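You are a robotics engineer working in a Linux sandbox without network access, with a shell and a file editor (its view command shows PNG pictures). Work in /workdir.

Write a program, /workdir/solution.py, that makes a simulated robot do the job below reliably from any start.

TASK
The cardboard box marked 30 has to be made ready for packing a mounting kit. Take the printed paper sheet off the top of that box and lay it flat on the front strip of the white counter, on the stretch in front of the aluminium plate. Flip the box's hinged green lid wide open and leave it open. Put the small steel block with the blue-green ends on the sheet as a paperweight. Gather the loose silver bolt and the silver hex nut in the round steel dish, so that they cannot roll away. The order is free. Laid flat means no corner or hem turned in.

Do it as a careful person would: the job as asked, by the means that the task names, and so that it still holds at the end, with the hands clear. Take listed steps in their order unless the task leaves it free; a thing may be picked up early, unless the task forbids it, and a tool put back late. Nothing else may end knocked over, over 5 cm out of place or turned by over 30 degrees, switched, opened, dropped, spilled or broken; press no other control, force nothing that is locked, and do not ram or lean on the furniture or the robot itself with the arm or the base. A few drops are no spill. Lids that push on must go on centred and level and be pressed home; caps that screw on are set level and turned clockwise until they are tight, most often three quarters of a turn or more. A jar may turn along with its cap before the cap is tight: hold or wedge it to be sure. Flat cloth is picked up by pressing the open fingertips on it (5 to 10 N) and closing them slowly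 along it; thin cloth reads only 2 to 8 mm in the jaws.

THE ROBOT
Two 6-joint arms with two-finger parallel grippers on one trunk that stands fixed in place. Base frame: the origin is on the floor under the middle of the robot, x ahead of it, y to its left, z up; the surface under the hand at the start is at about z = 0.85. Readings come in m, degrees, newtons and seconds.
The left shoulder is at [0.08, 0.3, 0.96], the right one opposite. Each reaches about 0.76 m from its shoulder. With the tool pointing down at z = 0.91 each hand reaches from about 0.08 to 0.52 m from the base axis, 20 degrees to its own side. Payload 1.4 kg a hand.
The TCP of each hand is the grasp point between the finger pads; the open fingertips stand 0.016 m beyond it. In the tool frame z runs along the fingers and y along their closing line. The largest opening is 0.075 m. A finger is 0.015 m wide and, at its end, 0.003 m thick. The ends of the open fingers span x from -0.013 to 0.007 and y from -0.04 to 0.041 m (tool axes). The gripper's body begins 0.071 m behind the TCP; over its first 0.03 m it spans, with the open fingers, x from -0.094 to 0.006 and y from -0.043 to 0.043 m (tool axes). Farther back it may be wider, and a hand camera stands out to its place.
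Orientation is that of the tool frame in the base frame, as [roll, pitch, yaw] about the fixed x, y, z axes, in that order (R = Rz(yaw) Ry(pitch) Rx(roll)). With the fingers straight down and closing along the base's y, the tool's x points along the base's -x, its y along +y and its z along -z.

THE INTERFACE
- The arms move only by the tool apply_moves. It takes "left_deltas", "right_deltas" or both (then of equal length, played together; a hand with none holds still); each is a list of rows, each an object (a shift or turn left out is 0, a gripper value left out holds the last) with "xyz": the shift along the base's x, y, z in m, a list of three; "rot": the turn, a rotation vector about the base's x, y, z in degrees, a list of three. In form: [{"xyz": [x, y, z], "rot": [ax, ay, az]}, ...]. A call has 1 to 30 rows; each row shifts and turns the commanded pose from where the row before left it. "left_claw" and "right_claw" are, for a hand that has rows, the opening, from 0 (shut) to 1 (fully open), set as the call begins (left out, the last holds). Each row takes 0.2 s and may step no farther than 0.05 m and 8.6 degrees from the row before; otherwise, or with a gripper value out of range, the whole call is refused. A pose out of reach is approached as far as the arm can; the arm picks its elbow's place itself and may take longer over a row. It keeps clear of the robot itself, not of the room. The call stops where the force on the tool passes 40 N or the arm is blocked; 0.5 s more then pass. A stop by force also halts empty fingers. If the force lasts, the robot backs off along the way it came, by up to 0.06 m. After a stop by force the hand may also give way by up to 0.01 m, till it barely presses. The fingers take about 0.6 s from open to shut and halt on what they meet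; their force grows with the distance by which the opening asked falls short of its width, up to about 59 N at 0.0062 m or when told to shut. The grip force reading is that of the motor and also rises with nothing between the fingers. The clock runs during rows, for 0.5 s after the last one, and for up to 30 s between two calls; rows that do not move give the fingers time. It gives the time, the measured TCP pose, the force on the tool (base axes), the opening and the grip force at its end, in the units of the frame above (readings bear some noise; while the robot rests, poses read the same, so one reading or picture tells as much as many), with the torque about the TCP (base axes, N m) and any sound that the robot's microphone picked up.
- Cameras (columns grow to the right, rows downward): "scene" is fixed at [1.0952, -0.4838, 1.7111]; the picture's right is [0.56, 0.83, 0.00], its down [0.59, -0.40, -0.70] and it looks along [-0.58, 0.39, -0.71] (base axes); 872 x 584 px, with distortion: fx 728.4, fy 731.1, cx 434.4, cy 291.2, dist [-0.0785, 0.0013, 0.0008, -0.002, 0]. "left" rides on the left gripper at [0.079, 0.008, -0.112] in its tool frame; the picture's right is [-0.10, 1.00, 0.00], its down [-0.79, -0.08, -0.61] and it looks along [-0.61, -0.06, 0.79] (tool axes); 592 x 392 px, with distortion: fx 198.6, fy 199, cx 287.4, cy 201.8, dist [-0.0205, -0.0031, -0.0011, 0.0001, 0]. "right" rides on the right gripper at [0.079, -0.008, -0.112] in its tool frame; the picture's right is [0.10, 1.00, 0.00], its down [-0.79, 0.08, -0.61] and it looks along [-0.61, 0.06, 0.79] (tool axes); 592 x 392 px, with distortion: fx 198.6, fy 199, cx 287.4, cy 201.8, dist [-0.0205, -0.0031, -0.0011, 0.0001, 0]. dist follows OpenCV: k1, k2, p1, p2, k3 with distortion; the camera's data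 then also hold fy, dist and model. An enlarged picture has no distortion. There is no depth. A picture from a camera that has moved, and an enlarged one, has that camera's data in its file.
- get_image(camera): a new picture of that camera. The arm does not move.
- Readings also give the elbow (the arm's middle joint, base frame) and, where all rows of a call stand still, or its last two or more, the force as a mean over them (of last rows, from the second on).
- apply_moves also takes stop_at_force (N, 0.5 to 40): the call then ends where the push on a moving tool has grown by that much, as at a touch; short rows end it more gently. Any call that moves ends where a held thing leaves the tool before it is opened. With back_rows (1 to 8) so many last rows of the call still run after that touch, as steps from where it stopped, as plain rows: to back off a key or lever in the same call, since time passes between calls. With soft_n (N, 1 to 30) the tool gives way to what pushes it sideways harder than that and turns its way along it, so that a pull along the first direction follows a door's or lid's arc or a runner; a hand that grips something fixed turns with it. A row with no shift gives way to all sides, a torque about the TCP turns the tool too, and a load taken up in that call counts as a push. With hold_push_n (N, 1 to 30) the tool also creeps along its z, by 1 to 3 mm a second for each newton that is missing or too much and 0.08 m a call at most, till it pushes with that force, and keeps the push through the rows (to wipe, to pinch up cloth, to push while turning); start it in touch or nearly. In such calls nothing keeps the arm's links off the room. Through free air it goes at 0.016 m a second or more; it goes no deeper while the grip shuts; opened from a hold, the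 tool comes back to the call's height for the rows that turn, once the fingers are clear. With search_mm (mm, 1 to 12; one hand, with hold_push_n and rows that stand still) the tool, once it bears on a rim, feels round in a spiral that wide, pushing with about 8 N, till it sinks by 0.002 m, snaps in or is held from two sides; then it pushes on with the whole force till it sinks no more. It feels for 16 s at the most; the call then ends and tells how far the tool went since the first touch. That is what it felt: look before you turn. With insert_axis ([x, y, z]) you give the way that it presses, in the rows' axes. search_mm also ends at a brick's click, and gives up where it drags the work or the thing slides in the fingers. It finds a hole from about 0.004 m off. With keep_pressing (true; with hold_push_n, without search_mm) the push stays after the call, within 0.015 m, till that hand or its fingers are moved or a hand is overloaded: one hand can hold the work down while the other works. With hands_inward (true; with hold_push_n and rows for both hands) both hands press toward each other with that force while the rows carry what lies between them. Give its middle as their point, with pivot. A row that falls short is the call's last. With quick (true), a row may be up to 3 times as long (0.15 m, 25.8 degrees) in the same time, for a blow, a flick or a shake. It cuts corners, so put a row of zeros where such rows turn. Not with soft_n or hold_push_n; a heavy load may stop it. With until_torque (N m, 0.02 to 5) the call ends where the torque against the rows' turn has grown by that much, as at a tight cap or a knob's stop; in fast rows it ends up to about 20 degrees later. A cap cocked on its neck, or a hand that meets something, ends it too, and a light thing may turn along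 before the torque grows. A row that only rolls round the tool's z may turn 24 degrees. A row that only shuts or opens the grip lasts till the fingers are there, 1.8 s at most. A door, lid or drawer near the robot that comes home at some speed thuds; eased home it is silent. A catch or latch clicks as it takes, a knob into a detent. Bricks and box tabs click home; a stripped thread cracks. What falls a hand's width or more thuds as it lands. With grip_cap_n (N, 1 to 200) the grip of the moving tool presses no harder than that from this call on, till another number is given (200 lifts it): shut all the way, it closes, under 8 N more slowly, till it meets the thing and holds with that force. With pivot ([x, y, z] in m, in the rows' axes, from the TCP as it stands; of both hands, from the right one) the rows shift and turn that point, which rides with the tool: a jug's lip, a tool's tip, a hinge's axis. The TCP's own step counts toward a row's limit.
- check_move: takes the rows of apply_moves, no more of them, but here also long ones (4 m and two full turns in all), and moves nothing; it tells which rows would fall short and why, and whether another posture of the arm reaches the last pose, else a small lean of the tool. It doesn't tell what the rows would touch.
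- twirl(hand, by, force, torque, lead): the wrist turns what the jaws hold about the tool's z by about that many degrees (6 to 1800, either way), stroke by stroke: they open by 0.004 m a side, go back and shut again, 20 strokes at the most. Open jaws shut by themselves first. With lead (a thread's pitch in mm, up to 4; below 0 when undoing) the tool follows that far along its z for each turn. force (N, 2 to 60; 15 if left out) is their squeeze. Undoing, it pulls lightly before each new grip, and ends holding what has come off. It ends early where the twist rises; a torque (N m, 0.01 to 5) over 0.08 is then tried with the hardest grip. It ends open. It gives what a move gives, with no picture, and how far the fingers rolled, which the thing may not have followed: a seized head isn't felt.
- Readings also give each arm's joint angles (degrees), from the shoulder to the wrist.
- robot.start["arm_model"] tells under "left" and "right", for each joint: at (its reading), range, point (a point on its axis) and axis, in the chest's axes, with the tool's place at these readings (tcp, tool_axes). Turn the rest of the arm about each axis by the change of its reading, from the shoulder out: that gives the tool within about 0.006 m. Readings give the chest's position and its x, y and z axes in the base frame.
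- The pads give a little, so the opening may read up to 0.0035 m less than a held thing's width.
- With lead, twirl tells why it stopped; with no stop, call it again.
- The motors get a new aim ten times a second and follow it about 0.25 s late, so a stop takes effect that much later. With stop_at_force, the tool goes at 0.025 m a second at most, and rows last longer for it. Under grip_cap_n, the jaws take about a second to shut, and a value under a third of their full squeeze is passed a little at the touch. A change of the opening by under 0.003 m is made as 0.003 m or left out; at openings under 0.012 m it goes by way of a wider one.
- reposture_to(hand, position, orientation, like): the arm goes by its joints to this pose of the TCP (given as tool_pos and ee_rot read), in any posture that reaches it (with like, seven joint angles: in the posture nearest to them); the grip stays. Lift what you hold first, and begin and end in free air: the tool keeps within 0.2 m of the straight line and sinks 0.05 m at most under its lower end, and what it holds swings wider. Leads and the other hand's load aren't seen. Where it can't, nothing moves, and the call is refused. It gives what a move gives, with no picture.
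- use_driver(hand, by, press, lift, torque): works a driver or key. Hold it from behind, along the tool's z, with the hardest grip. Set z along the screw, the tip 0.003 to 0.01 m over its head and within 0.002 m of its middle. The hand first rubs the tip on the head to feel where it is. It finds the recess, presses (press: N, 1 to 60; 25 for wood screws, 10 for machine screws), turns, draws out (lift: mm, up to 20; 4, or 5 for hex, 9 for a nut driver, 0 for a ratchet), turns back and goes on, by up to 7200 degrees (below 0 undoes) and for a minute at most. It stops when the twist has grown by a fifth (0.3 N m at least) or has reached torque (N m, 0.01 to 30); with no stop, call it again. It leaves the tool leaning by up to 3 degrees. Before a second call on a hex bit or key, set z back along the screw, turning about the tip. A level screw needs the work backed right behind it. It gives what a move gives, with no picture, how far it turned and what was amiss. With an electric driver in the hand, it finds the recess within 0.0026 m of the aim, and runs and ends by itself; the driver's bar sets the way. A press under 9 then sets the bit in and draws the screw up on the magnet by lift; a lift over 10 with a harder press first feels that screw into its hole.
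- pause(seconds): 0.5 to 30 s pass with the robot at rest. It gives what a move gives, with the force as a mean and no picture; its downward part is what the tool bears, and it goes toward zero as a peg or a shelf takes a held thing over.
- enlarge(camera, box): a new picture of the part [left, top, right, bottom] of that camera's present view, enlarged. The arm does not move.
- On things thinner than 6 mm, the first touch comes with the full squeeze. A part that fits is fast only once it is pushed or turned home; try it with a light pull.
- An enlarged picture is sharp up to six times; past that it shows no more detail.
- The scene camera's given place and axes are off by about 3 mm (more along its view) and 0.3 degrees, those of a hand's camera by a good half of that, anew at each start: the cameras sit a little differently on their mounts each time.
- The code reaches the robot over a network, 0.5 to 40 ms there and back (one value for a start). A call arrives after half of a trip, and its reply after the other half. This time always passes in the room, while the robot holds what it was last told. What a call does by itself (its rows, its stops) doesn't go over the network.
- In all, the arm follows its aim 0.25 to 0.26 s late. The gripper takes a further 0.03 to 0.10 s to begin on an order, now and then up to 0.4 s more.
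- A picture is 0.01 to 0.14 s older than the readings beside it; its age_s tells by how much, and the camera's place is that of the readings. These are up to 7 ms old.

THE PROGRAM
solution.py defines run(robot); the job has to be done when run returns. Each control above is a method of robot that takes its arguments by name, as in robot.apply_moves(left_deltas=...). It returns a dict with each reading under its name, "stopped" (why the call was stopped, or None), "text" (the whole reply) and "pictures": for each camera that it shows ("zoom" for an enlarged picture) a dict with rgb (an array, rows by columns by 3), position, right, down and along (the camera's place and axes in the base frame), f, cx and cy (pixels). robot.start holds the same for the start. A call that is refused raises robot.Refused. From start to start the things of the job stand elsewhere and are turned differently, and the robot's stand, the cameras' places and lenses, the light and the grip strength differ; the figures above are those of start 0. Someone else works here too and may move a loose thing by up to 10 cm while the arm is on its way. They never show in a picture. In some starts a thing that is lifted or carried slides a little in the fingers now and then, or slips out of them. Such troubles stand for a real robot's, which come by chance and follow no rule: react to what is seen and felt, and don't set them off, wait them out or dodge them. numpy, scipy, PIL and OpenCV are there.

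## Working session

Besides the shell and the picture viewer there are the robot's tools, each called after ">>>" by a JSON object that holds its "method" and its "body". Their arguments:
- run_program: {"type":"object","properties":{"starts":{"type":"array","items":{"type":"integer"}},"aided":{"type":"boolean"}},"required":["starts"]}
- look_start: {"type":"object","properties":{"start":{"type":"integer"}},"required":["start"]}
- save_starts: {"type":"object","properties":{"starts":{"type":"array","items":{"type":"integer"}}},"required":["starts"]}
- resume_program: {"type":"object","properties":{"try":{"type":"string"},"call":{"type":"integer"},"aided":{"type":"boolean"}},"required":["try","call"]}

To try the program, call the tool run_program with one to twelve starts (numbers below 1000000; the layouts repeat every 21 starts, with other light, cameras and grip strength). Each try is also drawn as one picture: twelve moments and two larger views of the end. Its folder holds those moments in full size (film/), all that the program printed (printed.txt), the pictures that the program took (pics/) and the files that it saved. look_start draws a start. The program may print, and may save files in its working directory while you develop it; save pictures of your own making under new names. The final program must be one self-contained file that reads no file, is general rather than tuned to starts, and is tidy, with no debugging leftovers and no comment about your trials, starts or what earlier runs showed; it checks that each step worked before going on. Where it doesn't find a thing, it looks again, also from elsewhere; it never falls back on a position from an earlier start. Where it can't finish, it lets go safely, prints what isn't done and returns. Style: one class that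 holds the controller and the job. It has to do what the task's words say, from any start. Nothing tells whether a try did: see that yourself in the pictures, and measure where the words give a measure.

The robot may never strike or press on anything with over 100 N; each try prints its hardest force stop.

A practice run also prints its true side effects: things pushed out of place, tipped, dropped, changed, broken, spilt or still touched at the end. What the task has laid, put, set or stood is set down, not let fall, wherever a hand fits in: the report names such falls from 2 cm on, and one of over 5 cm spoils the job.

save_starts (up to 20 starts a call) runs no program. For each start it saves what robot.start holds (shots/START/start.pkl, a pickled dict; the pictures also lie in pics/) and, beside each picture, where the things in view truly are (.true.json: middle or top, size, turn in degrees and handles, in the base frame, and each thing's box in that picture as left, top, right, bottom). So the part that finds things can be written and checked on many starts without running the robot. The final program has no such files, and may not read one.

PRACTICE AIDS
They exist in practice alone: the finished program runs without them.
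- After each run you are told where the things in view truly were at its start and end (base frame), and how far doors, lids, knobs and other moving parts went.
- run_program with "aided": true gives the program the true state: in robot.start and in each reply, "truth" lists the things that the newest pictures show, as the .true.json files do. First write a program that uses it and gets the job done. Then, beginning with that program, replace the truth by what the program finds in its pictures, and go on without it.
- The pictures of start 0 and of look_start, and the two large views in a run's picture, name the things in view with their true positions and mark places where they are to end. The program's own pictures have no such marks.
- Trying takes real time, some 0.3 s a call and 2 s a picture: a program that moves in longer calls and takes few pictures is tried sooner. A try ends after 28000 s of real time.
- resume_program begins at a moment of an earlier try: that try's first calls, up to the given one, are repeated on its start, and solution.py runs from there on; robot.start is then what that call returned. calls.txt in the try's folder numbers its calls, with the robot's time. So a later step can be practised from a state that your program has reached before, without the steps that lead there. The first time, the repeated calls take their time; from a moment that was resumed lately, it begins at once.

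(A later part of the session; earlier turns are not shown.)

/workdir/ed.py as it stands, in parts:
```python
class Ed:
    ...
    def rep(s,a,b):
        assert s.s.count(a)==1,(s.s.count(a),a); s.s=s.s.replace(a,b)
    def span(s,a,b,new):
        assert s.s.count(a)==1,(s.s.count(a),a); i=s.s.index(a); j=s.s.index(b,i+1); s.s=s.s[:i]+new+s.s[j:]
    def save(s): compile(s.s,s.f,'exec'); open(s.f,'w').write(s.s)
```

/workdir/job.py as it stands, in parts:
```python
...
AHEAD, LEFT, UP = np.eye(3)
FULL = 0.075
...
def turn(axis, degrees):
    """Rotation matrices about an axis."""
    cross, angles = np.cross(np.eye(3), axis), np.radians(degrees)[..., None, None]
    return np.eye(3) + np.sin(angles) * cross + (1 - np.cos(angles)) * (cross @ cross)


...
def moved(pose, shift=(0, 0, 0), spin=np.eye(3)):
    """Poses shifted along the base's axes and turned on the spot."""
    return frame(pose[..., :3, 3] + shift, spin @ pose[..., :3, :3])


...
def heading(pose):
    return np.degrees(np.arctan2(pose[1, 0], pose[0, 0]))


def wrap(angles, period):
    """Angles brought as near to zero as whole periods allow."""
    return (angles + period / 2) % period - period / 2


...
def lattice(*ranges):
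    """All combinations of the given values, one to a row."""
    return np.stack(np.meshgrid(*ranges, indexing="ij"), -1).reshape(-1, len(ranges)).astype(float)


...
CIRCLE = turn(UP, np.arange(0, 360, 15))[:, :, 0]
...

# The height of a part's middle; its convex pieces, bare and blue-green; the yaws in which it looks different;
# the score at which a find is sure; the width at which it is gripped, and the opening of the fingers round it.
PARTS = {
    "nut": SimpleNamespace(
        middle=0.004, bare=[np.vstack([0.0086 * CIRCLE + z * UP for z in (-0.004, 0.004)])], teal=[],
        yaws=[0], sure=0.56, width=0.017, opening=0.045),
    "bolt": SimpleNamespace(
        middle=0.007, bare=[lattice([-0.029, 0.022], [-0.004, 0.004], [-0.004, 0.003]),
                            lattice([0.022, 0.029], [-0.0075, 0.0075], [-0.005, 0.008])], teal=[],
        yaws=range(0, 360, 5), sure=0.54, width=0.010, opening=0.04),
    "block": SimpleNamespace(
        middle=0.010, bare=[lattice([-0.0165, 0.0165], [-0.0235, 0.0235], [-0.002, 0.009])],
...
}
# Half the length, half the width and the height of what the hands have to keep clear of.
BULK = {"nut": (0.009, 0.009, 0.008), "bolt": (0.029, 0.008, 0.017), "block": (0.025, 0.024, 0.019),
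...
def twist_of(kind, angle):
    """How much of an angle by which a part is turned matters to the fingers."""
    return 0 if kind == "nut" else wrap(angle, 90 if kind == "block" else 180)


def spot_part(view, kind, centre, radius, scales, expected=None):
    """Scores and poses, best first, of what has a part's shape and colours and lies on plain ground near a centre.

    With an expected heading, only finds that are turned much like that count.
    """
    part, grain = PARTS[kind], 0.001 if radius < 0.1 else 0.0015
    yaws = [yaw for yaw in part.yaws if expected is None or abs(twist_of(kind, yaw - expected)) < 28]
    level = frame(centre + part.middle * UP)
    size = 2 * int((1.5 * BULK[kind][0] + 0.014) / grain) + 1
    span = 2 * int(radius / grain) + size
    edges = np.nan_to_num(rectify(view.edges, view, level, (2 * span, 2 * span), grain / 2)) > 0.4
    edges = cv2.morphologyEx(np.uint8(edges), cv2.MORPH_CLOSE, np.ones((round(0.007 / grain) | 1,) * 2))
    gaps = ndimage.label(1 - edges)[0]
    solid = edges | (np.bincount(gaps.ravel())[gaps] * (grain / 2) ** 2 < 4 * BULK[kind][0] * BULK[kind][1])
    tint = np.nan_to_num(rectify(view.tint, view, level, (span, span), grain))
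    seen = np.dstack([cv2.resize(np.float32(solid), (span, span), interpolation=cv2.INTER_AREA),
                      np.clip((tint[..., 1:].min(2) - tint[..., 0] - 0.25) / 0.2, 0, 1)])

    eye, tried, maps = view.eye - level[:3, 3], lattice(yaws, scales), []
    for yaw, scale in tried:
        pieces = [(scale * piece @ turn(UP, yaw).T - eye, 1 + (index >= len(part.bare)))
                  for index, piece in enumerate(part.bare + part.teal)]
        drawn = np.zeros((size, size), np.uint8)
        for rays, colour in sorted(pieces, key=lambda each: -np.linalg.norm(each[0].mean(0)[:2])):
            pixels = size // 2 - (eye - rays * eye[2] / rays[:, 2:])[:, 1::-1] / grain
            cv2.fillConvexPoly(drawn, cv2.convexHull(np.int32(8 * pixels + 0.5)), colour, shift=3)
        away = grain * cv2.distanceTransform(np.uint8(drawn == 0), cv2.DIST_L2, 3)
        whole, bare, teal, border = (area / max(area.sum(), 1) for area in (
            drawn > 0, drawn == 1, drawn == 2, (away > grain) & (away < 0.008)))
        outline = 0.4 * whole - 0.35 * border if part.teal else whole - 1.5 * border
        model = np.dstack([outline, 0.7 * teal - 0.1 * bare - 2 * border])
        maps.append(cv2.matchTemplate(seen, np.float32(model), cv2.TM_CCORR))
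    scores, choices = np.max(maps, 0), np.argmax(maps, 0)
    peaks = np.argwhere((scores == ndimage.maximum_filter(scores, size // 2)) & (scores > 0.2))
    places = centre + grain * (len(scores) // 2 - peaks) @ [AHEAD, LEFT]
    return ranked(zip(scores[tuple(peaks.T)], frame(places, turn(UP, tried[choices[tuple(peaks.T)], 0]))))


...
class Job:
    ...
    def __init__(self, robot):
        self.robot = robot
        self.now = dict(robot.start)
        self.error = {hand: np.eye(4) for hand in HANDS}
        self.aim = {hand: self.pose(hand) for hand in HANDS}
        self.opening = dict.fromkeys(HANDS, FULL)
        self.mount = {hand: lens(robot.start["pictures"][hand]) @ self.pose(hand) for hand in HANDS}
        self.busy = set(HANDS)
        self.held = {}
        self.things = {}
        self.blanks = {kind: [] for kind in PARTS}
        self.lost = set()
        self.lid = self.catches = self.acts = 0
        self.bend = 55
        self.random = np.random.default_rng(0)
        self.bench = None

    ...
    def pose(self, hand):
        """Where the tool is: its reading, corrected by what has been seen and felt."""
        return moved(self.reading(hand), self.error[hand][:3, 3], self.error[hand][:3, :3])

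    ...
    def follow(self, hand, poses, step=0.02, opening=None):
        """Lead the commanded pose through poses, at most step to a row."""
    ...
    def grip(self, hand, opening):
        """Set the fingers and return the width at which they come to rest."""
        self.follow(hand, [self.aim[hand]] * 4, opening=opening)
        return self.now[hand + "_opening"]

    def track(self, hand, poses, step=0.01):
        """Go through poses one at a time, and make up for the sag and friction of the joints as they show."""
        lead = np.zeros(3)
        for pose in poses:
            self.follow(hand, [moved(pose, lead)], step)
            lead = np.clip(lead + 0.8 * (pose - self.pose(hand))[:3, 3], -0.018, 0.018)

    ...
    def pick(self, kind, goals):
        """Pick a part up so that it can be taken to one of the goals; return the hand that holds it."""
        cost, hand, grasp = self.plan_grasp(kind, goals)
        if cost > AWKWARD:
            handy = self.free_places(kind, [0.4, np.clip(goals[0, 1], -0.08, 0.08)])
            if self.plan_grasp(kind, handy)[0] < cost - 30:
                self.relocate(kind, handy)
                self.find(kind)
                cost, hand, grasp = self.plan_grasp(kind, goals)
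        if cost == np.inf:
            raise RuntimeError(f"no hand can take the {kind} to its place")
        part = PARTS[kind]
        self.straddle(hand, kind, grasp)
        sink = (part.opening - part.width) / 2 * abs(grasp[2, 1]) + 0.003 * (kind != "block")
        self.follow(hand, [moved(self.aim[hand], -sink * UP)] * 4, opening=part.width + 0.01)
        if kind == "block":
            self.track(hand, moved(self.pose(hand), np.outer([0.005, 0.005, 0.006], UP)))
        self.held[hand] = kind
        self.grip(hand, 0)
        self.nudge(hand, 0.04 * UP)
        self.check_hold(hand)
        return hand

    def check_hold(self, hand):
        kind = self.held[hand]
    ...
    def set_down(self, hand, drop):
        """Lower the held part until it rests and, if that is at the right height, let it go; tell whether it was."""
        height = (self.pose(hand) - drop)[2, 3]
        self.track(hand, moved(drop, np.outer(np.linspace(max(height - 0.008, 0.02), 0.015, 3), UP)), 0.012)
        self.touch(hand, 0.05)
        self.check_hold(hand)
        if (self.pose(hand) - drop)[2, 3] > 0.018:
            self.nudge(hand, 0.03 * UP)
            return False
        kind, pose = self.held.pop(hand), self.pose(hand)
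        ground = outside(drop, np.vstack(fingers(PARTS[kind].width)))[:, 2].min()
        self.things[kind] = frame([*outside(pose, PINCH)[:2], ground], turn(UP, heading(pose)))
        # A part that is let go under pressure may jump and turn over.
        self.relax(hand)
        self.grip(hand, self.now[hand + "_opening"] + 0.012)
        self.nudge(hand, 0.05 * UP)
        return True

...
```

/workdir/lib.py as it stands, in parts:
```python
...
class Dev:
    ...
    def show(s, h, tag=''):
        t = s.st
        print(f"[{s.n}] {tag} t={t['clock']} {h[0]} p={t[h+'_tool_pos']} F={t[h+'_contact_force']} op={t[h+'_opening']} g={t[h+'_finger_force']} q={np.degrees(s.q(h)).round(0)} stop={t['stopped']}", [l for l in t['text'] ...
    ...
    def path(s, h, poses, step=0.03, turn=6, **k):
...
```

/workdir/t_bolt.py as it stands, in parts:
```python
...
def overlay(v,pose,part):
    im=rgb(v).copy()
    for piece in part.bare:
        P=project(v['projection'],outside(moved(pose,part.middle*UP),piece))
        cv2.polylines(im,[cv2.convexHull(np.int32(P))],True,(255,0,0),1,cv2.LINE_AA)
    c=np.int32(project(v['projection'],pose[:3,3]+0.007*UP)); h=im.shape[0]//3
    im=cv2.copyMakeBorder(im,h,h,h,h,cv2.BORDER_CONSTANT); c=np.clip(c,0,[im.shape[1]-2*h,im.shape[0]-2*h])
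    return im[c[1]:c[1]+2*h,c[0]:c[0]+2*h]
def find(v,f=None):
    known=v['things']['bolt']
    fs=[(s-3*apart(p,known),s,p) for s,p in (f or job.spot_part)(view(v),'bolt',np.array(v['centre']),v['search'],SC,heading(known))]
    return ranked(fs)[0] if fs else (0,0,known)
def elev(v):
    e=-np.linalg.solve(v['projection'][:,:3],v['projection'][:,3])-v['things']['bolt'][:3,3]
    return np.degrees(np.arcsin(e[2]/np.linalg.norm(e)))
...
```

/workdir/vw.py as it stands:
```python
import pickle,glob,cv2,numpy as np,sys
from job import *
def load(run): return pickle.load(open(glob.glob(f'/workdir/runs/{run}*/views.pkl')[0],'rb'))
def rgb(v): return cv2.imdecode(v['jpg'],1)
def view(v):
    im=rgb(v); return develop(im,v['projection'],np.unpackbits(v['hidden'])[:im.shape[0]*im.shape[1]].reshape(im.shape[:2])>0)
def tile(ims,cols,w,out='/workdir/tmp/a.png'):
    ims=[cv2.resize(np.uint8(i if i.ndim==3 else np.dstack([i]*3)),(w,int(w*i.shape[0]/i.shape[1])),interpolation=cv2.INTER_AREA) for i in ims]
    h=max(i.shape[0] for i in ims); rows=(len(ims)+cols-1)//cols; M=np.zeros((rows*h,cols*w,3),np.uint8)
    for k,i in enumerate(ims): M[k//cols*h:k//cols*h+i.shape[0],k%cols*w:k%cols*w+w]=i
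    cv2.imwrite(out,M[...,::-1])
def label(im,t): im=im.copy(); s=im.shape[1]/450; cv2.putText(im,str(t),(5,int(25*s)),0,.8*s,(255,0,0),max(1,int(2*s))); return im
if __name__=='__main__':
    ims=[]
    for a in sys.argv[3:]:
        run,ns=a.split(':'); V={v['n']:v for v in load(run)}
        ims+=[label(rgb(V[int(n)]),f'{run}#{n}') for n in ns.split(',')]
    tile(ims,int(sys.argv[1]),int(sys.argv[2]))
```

View /workdir/tmp/a.png

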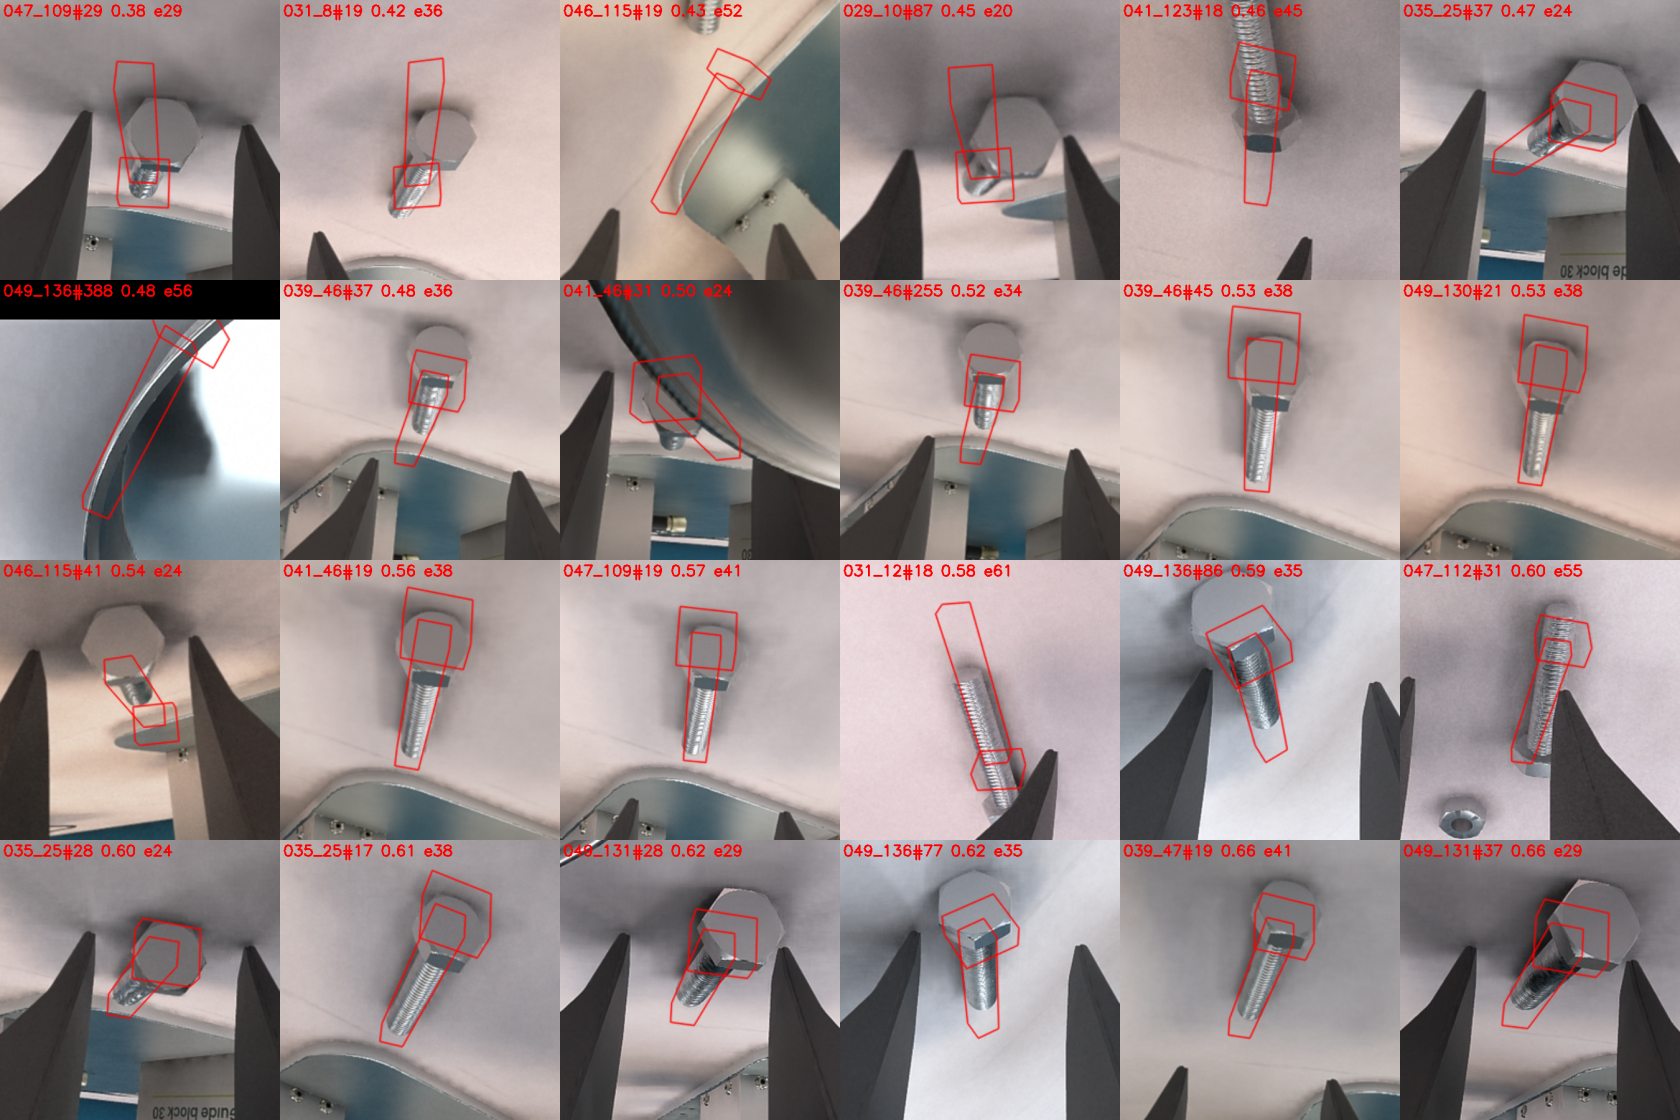

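```bash
cd /workdir && cp job.py tmp/job_c8.py && PYTHONPATH=. python3 - <<'EOF'
from ed import *
e=Ed()
e.rep('''# The height of a part's middle; its convex pieces, bare and blue-green; the yaws in which it looks different;
# the score at which a find is sure; the width at which it is gripped, and the opening of the fingers round it.
''','''
def rod(radius, axis, *centres):
    """Points round a rod along x or z, with circles at these centres."""
    return np.vstack([radius * np.roll(CIRCLE, axis == "x", 1) + centre for centre in centres])


# The height of a part's middle; its convex pieces: bare, blue-green, and so plain that they may look like the ground;
# the yaws in which it looks different; the score at which a find is sure; the width at which it is gripped, and the
# opening of the fingers round it.
''')
e.span('''    "nut": SimpleNamespace(''','''    "block": SimpleNamespace(''','''    "nut": SimpleNamespace(
        middle=0.004, bare=[rod(0.0086, "z", -0.004 * UP, 0.004 * UP)], teal=[], plain=[],
        yaws=[0], sure=0.56, width=0.017, opening=0.045),
    "bolt": SimpleNamespace(
        middle=0.007, bare=[rod(0.0045, "x", [-0.029, 0, -0.002], [0.022, 0, 0.001]),
                            rod(0.0085, "x", [0.022, 0, 0.0015], [0.0285, 0, 0.0015])], teal=[],
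        plain=[rod(0.009, "x", [0.029, 0, 0.0015])], yaws=range(0, 360, 5), sure=0.54, width=0.010, opening=0.04),
''')
e.save()
EOF
cat ed.py; sed -n 125,160p job.py
```

```text
class Ed:
    def __init__(s,f='/workdir/job.py'): s.f=f; s.s=open(f).read()
    def rep(s,a,b):
        assert s.s.count(a)==1,(s.s.count(a),a); s.s=s.s.replace(a,b)
    def span(s,a,b,new):
        assert s.s.count(a)==1,(s.s.count(a),a); i=s.s.index(a); j=s.s.index(b,i+1); s.s=s.s[:i]+new+s.s[j:]
    def save(s): compile(s.s,s.f,'exec'); open(s.f,'w').write(s.s)
    for left, top, right, bottom, darkness in bars:
        ink[round(4 * top):round(4 * bottom), round(4 * left):round(4 * right)] = darkness
    for column, row, radius, darkness in discs:
        cv2.circle(ink, (round(4 * column), round(4 * row)), round(4 * radius), darkness, -1)
    return np.log(1 - cv2.resize(ink, (width, height), interpolation=cv2.INTER_AREA))


SHEET_PRINT = artwork(165, 107, [
    (8.5, 8, 35.5, 13.5, .36), (38.5, 8, 52.5, 13.5, .36), (55.5, 8, 80.5, 13.5, .36), (83, 8, 106.5, 13.5, .36),
    (121.5, 9, 156.5, 13, .2), (8.5, 19.75, 157, 20.5, .7), (8.5, 91.5, 121, 95, .15),
    (13.25, 38.25, 77, 49.25, .7), (23.25, 49, 67.25, 67.75, .7), (13.75, 38.75, 76.5, 48.75, .08),
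    (23.75, 48, 66.75, 67.25, .08), (34.25, 49.75, 56.25, 67.75, .7), (34.75, 50.25, 55.75, 68, 0),
    (37, 52.5, 53.5, 76, .65), (12, 75.75, 78, 76.5, .7), (11, 76.5, 77, 80, .1),
    (110, 28.5, 140, 32.5, .3), (110, 34, 143.5, 38, .3), (110, 46.5, 147, 50.5, .3),
    (110, 52.5, 144.5, 56.5, .3), (110, 65, 149, 69, .3), (110, 71, 155, 75, .3)],
    [(102.5, 33.2, 4.5, .55), (102.5, 51.5, 4.5, .55), (102.5, 69.7, 4.5, .55)])
FRONT_PRINT = artwork(168, 61, [
    (0, 0, 45.5, 61, .6), (45.5, 0, 47.5, 61, .2), (13.5, 9, 33.5, 16, .45), (9, 27, 37.5, 44.5, .15),
    (9, 30.5, 18, 41, .45), (22, 27, 24, 44.5, .6), (28, 30.5, 34, 41, .6), (56, 12.5, 93, 20.5, .27),
    (97, 12.5, 132, 20.5, .27), (55.5, 26.5, 132.5, 31, .12), (56, 45.5, 104.5, 51.5, .15),
    (121, 38, 161.5, 56.5, -.08), (123.5, 39, 157.5, 52, .25), (125, 52, 156, 55, .15)])
LID_PRINT = artwork(180, 123, [(6, 6, 174, 117, .6), (45, 68, 135, 78, .35), (49, 88.5, 131, 93.5, .45)],
                    [(90, 38.5, 17, .15), (90, 38.5, 15.75, .6), (85.5, 38.5, 5, .25), (94.5, 38.5, 5, .25)])
BOX_FRONT = frame([-BOX_DEPTH / 2, 0, -0.0305], turn(LEFT, -90))


def rod(radius, axis, *centres):
    """Points round a rod along x or z, with circles at these centres."""
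    return np.vstack([radius * np.roll(CIRCLE, axis == "x", 1) + centre for centre in centres])


# The height of a part's middle; its convex pieces: bare, blue-green, and so plain that they may look like the ground;
# the yaws in which it looks different; the score at which a find is sure; the width at which it is gripped, and the
# opening of the fingers round it.
PARTS = {
    "nut": SimpleNamespace(
```

```bash
cd /workdir && PYTHONPATH=. python3 - <<'EOF'
from ed import *
e=Ed()
e.span('''
def rod(radius''','''# Half the length, half the width''','''BARE, TEAL, PLAIN = 1, 2, 3
RING = np.roll(CIRCLE, 1, axis=1)
# The height of a part's middle; its convex pieces, of bare steel, blue-green, or so plain that they may look like the
# ground; the yaws in which it looks different; the score at which a find is sure; the width at which it is gripped,
# and the opening of the fingers round it.
PARTS = {
    "nut": SimpleNamespace(
        middle=0.004, pieces=[(BARE, np.vstack([0.0086 * CIRCLE + z * UP for z in (-0.004, 0.004)]))],
        yaws=[0], sure=0.56, width=0.017, opening=0.045),
    "bolt": SimpleNamespace(
        middle=0.007, pieces=[(BARE, np.vstack([0.0045 * RING + [x, 0, 0.06 * x] for x in (-0.029, 0.022)])),
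                              (BARE, np.vstack([0.0085 * RING + [x, 0, 0.06 * x] for x in (0.022, 0.0285)])),
                              (PLAIN, 0.009 * RING + [0.029, 0, 0.0017])],
        yaws=range(0, 360, 5), sure=0.54, width=0.010, opening=0.04),
    "block": SimpleNamespace(
        middle=0.010, pieces=[(BARE, lattice([-0.0165, 0.0165], [-0.0235, 0.0235], [-0.002, 0.009])),
                              (TEAL, lattice([-0.0235, -0.0165], [-0.016, 0.016], [-0.009, 0.007])),
                              (TEAL, lattice([0.0165, 0.0235], [-0.016, 0.016], [-0.009, 0.007]))],
        yaws=range(0, 180, 4), sure=0.46, width=0.047, opening=FULL),
}
''')
e.rep('''        pieces = [(scale * piece @ turn(UP, yaw).T - eye, 1 + (index >= len(part.bare)))
                  for index, piece in enumerate(part.bare + part.teal)]
        drawn = np.zeros((size, size), np.uint8)
        for rays, colour in sorted(pieces, key=lambda each: -np.linalg.norm(each[0].mean(0)[:2])):''','''        pieces = [(look, scale * piece @ turn(UP, yaw).T - eye) for look, piece in part.pieces]
        drawn = np.zeros((size, size), np.uint8)
        for look, rays in sorted(pieces, key=lambda each: -np.linalg.norm(each[1].mean(0)[:2])):''')
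e.rep("cv2.convexHull(np.int32(8 * pixels + 0.5)), colour, shift=3)","cv2.convexHull(np.int32(8 * pixels + 0.5)), look, shift=3)")
e.rep('''            drawn > 0, drawn == 1, drawn == 2, (away > grain) & (away < 0.008)))
        outline = 0.4 * whole - 0.35 * border if part.teal else whole - 1.5 * border''','''            np.isin(drawn, (BARE, TEAL)), drawn == BARE, drawn == TEAL, (away > grain) & (away < 0.008)))
        outline = 0.4 * whole - 0.35 * border if kind == "block" else whole - 1.5 * border''')
e.save()
EOF
sed -i 's/for piece in part.bare:/for _,piece in part.pieces:/' t_bolt.py; sed -n 146,153p job.py; time python3 t_bolt.py
```

```text
LID_PRINT = artwork(180, 123, [(6, 6, 174, 117, .6), (45, 68, 135, 78, .35), (49, 88.5, 131, 93.5, .45)],
                    [(90, 38.5, 17, .15), (90, 38.5, 15.75, .6), (85.5, 38.5, 5, .25), (94.5, 38.5, 5, .25)])
BOX_FRONT = frame([-BOX_DEPTH / 2, 0, -0.0305], turn(LEFT, -90))

BARE, TEAL, PLAIN = 1, 2, 3
RING = np.roll(CIRCLE, 1, axis=1)
# The height of a part's middle; its convex pieces, of bare steel, blue-green, or so plain that they may look like the
# ground; the yaws in which it looks different; the score at which a find is sure; the width at which it is gripped,
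0 25 9 [0.58 0.63 0.69 0.84 0.94]
25 32 8 [0.72 0.84 0.89 0.92 0.96]
32 40 24 [0.73 0.85 0.87 0.9  0.93]
40 50 36 [0.79 0.88 0.91 0.93 0.95]
50 90 77 [0.75 0.87 0.9  0.92 0.93]
real	0m54.993s
user	0m54.236s
sys	0m0.819s
```

View /workdir/tmp/a.png

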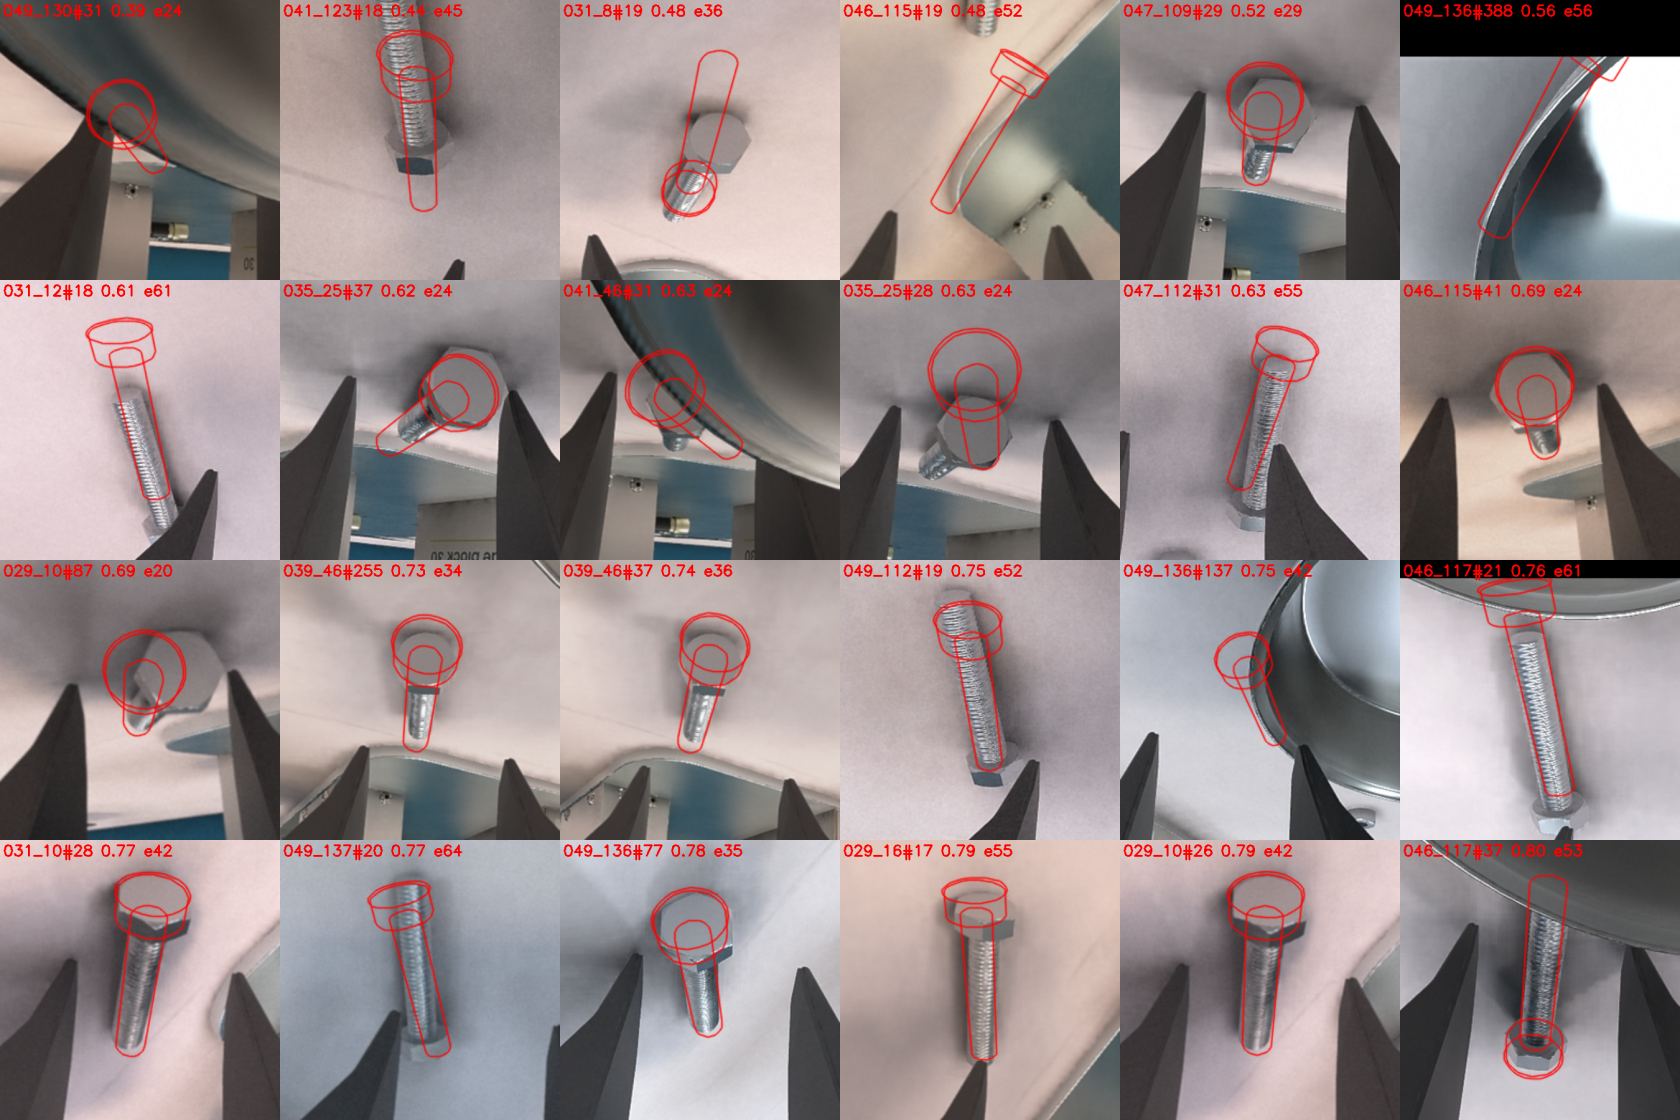

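```bash
cd /workdir && python3 - <<'EOF'
import pickle,glob,os
S=[]; seen=set()
for d in sorted(glob.glob('runs/0[345]*')):
    if not os.path.exists(d+'/views.pkl'): continue
    k=0
    for v in pickle.load(open(d+'/views.pkl','rb')):
        if v.get('kind')=='bolt' and 'hidden' in v and v['camera']=='scene' and v['n']<20:
            key=(d.split('start')[1],v['n'])
            if key in seen: continue
            seen.add(key); v['run']=d[5:]; S.append(v)
print(len(S)); pickle.dump(S,open('tmp/bolt_scene.pkl','wb'))
EOF
cat > t_bolt2.py <<'EOF'
from vw import *
import job,importlib.util
sp=importlib.util.spec_from_file_location('old','tmp/job_c8.py'); old=importlib.util.module_from_spec(sp); sp.loader.exec_module(old)
S=pickle.load(open('tmp/bolt_scene.pkl','rb'))
wide=len(sys.argv)>1
for name,m in (('old',old),('new',job)):
    good=[];bad=[];flip=[];err=[]
    for v in S:
        if (v['search']>0.1)!=wide or not v['truth']['bolt']: continue
        t=v['truth']['bolt']; c=np.array(t['centre'])
        if wide and np.abs(c-v['centre'])[:2].max()>0.19: continue
        fs=m.spot_part(view(v),'bolt',np.array(v['centre']),v['search'],[1])
        hit=[(s,p) for s,p in fs if np.linalg.norm(p[:2,3]-c[:2])<0.03]
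        if hit:
            s,p=hit[0]; good.append(s); d=wrap(heading(p)-t['yaw'],360); flip.append(round(abs(d)/180)); err.append(abs(wrap(d,180)))
        fs=[(s,p) for s,p in fs if np.linalg.norm(p[:2,3]-c[:2])>=0.03 and (not wide or -0.34<p[0,3]-v['truth']['box']['centre'][0]<-0.075)]
        if fs and (wide or not hit): bad.append(fs[0][0])
    print(name,len(good),'good',np.round(np.percentile(good,[0,5,25,50,90]),2),'bad',np.round(np.sort(bad)[::-1][:8],2),'dir',np.bincount(flip),'yawerr',np.round(np.percentile(err,[50,90,100])))
EOF
time python3 t_bolt2.py; time python3 t_bolt2.py wide
```

```text
186
old 44 good [0.68 0.71 0.84 0.9  0.94] bad [0.59 0.52 0.51 0.49 0.47 0.46 0.37 0.35] dir [ 0 44] yawerr [2. 4. 7.]
new 44 good [0.54 0.67 0.83 0.9  0.94] bad [0.65 0.65 0.64 0.58 0.56 0.46 0.45 0.36] dir [ 0 44] yawerr [2. 4. 5.]
real	0m22.021s
user	0m21.442s
sys	0m0.722s
Traceback (most recent call last):
  File "/workdir/t_bolt2.py", line 16, in <module>
    fs=[(s,p) for s,p in fs if np.linalg.norm(p[:2,3]-c[:2])>=0.03 and (not wide or -0.34<p[0,3]-v['truth']['box']['centre'][0]<-0.075)]
                                                                                                 ~~~~~~~~~~~~~~~~~^^^^^^^^^^
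TypeError: 'NoneType' object is not subscriptable

real	0m0.944s
user	0m1.050s
sys	0m0.098s
```

```bash
cd /workdir && PYTHONPATH=. python3 - <<'EOF'
from ed import *
e=Ed()
e.rep('''wrap(angle, 90 if kind == "block" else 180)''','''wrap(angle, 90 if kind == "block" else 360)''')
e.rep('''        whole, bare, teal, border = (area / max(area.sum(), 1) for area in (
            np.isin(drawn, (BARE, TEAL)), drawn == BARE,''','''        whole, bare, teal, border = (area / max(area.sum(), 1) for area in (
            np.choose(drawn, [0, 1, 1, W]), drawn == BARE,''')
e.rep("BARE, TEAL, PLAIN = 1, 2, 3\n","BARE, TEAL, PLAIN = 1, 2, 3\nW = 0\n")
e.save()
EOF
cat > t_bolt3.py <<'EOF'
from t_bolt import *
import importlib.util
S=[v for v in pickle.load(open('tmp/bolt_scene.pkl','rb')) if v['search']<0.1 and v['truth']['bolt']]
def model(rs,rh,rp): 
    return [(BARE, np.vstack([rs * RING + [x, 0, 0.06 * x] for x in (-0.029, 0.022)])),(BARE, np.vstack([rh * RING + [x, 0, 0.06 * x] for x in (0.022, 0.0285)])),(PLAIN, rp * RING + [0.029, 0, 0.0017])]
for v in B:   # the known heading gets the true direction
    t=v['truth']['bolt']; k=v['things']['bolt']
    if t and abs(wrap(heading(k)-t['yaw'],360))<90: v['things']['bolt']=moved(k,spin=turn(UP,180))
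VS=[view(v) for v in S]
for w,rs,rh,rp in eval(sys.argv[1]):
    job.W=w; PARTS['bolt'].pieces=model(rs/1000,rh/1000,rp/1000)
    good=[];bad=[]
    for v,vw in zip(S,VS):
        c=np.array(v['truth']['bolt']['centre']); fs=job.spot_part(vw,'bolt',np.array(v['centre']),v['search'],[1])
        hit=[s for s,p in fs if np.linalg.norm(p[:2,3]-c[:2])<0.03]
        if hit: good.append(hit[0])
        elif fs: bad.append(fs[0][0])
    R=[(find(v),elev(v),v) for v in B]
    print((w,rs,rh,rp),'scene',np.round(np.percentile(good,[0,5,25,50]),2),np.round(np.sort(bad)[::-1][:5],2),'hand',[np.round(np.percentile([r[0][1] for r in R if lo<=r[1]<hi],[10,30,50]),2) for lo,hi in ((0,40),(40,90))],flush=True)
R=[r for r in R if r[0][1]>0.3]; R.sort(key=lambda r:r[0][1]); ims=[]
for (c,s,p),e,v in R:
    if [i for i in ims if i[0]==v['run']][2:]: continue
    ims.append((v['run'],label(cv2.resize(overlay(v,p,PARTS['bolt']),(450,450)),f"{v['run'][:3]}_{v['run'][9:]}#{v['n']} {s:.2f} e{e:.0f}")))
tile([i[1] for i in ims[:24]],6,280)
EOF
(python3 t_bolt3.py "[(0,5,9,9.5),(0.3,4.5,8.5,9),(0.6,4.5,8.5,9)]" > tmp/o1.txt &) ; python3 t_bolt3.py "[(0,4.5,8.5,9),(0.6,5,9,9),(1,5,9,9),(0.3,5,9,9)]"; cat tmp/o1.txt
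```

```text
(0, 4.5, 8.5, 9) scene [0.54 0.67 0.83 0.9 ] [0.65 0.65 0.64 0.58 0.56] hand [array([0.62, 0.8 , 0.86]), array([0.72, 0.87, 0.9 ])]
(0.6, 5, 9, 9) scene [0.62 0.74 0.85 0.91] [0.56 0.51 0.5  0.5  0.47] hand [array([0.43, 0.6 , 0.64]), array([0.7 , 0.81, 0.86])]
(1, 5, 9, 9) scene [0.62 0.72 0.84 0.9 ] [0.56 0.5  0.5  0.49 0.47] hand [array([0.41, 0.55, 0.59]), array([0.67, 0.79, 0.85])]
(0.3, 5, 9, 9) scene [0.62 0.74 0.85 0.91] [0.56 0.54 0.52 0.51 0.51] hand [array([0.49, 0.69, 0.72]), array([0.72, 0.83, 0.88])]
(0, 5, 9, 9.5) scene [0.63 0.75 0.88 0.92] [0.63 0.63 0.61 0.59 0.56] hand [array([0.63, 0.82, 0.85]), array([0.72, 0.87, 0.9 ])]
(0.3, 4.5, 8.5, 9) scene [0.54 0.67 0.8  0.9 ] [0.6  0.56 0.53 0.53 0.52] hand [array([0.45, 0.67, 0.75]), array([0.71, 0.83, 0.87])]
(0.6, 4.5, 8.5, 9) scene [0.54 0.67 0.79 0.9 ] [0.56 0.55 0.52 0.5  0.48] hand [array([0.42, 0.61, 0.66]), array([0.67, 0.81, 0.86])]
```

View /workdir/tmp/a.png

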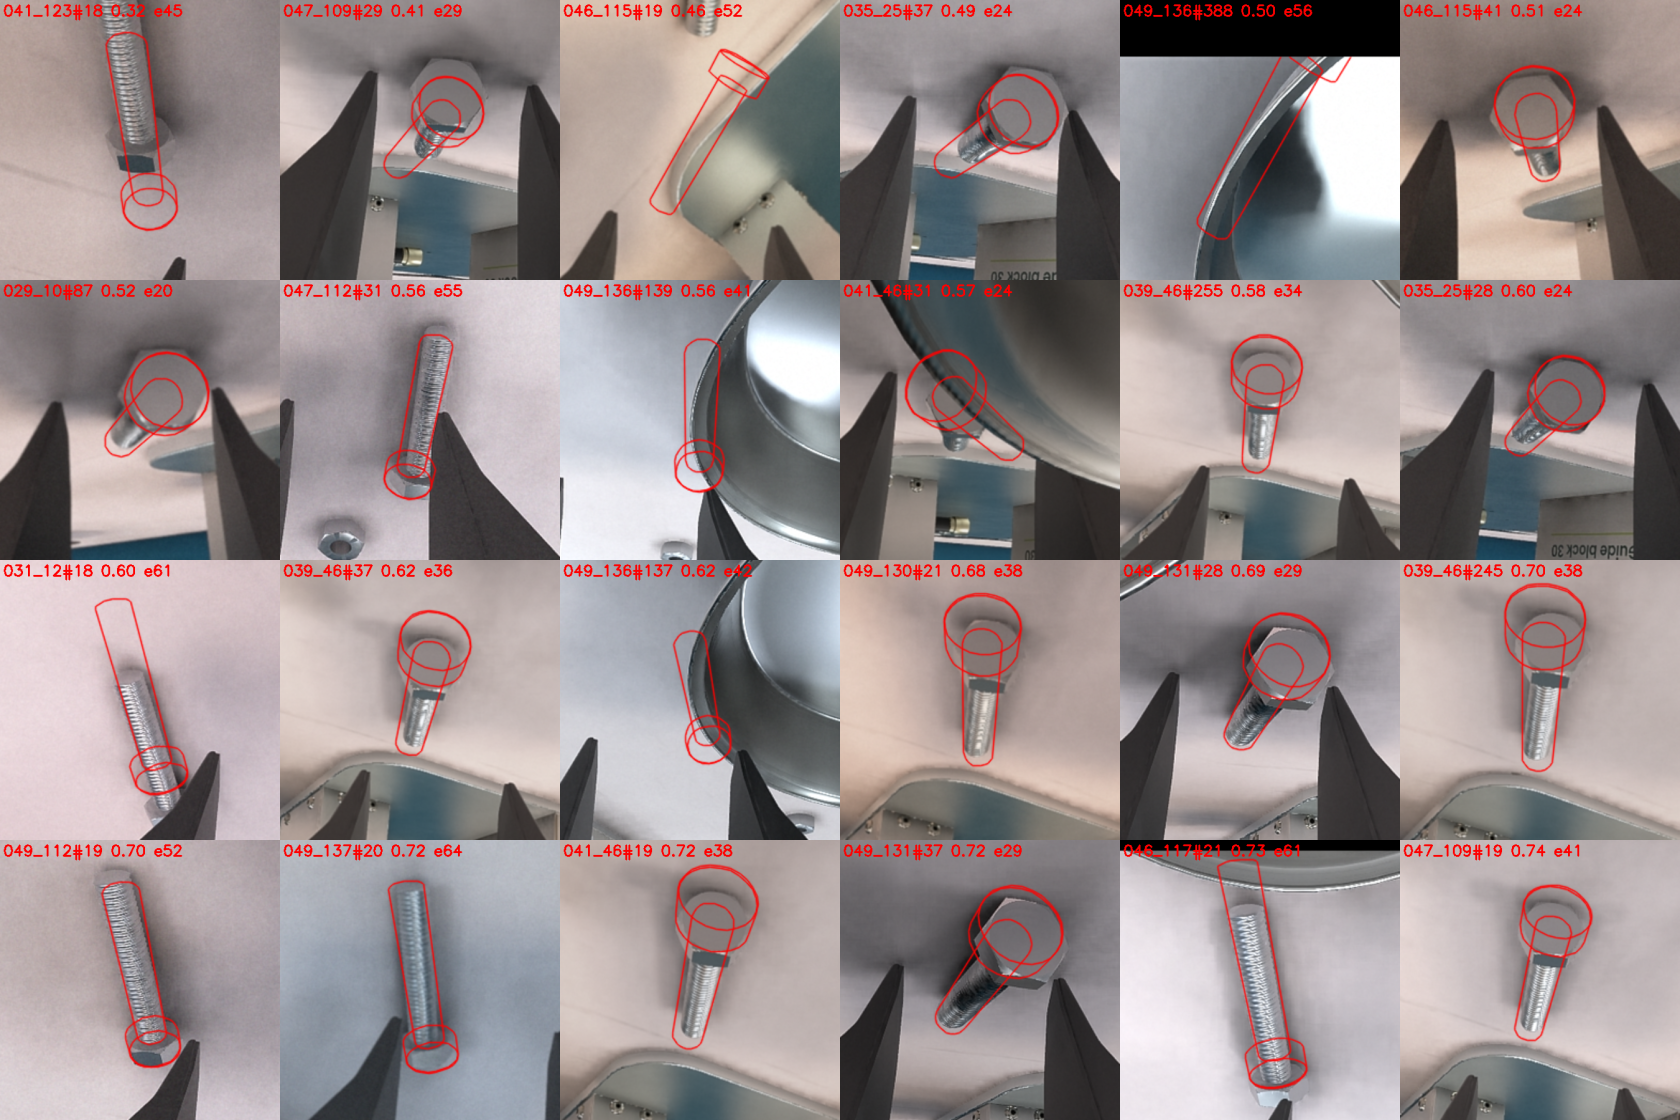

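```bash
cd /workdir && PYTHONPATH=. python3 - <<'EOF'
from ed import *
e=Ed()
e.rep("BARE, TEAL, PLAIN = 1, 2, 3\nW = 0\n","BARE, TEAL, PLAIN = 1, 2, 3\n")
e.rep("0.0045 * RING","0.005 * RING"); e.rep("0.0085 * RING","0.009 * RING"); e.rep("(PLAIN, 0.009 * RING","(PLAIN, 0.0095 * RING")
e.rep('''    With an expected heading, only finds that are turned much like that count.''','''    With an expected heading, only finds that are turned much like that count, and their plain pieces need not show.''')
e.rep('''        whole, bare, teal, border = (area / max(area.sum(), 1) for area in (
            np.choose(drawn, [0, 1, 1, W]), drawn == BARE,''','''        shown = drawn > 0 if expected is None else np.isin(drawn, (BARE, TEAL))
        whole, bare, teal, border = (area / max(area.sum(), 1) for area in (
            shown, drawn == BARE,''')
e.rep('''        self.follow(hand, [moved(self.aim[hand], -sink * UP)] * 4, opening=part.width + 0.01)
        if kind == "block":
            self.track(hand, moved(self.pose(hand), np.outer([0.005, 0.005, 0.006], UP)))
        self.held[hand] = kind
        self.grip(hand, 0)
''','''        self.follow(hand, [moved(self.aim[hand], -sink * UP)] * 4, opening=part.width + 0.01)
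        if kind == "block":
            self.track(hand, moved(self.pose(hand), np.outer([0.005, 0.005, 0.006], UP)))
        else:
            # Leaning fingers leave the counter as they close, and the hand needs time to sink after them.
            self.grip(hand, part.width + 0.003)
        self.held[hand] = kind
        self.skew = heading(self.things[kind]) - heading(self.pose(hand))
        self.grip(hand, 0)
''')
e.rep("self.lid = self.catches = self.acts = 0","self.lid = self.catches = self.acts = self.skew = 0")
e.rep("ground], turn(UP, heading(pose)))","ground], turn(UP, heading(pose) + self.skew))")
e.save()
EOF
cat > solution.py <<'EOF'
import numpy as np,time
def run(robot):
    Z={"xyz":[0,0,0]}; rng=np.random.default_rng(1); t0=time.time()
    def st(r):
        t=[t for t in r['truth'] if 'sample' in t['name']][0]
        return np.array([*(1000*np.array(t['centre'])),t['yaw'],t['tilt']])
    def dz(z): return {"xyz":[0,0,z]}
    robot.enlarge(camera='left',box=[200,120,380,260])
    out=[]
    for k in range(400):
        r=robot.apply_moves(left_deltas=[Z,dz(0.014),dz(-0.014),dz(-0.011),Z,dz(0.011),Z],left_claw=0)
        w=r['left_opening']; tr=[st(r)]; F=[]
        for op in (w-0.0025,w+0.0006,w+0.004,w+0.012):
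            r=robot.apply_moves(left_deltas=[Z],left_claw=op/0.075); tr.append(st(r)); F.append((r['left_opening'],r['left_finger_force']))
        d=np.round(tr[-1]-tr[1]).astype(int); out.append(d)
        if np.abs(d[:2]).max()>=2 or abs(d[3])>=3 or k<2: print(k,np.diff(tr,axis=0).round().astype(int).tolist(),F)
        if tr[-1][4]>10 or time.time()-t0>2400: break
    print(len(out),np.abs(out).mean(0).round(2))
EOF
```

```text
(no output)
```

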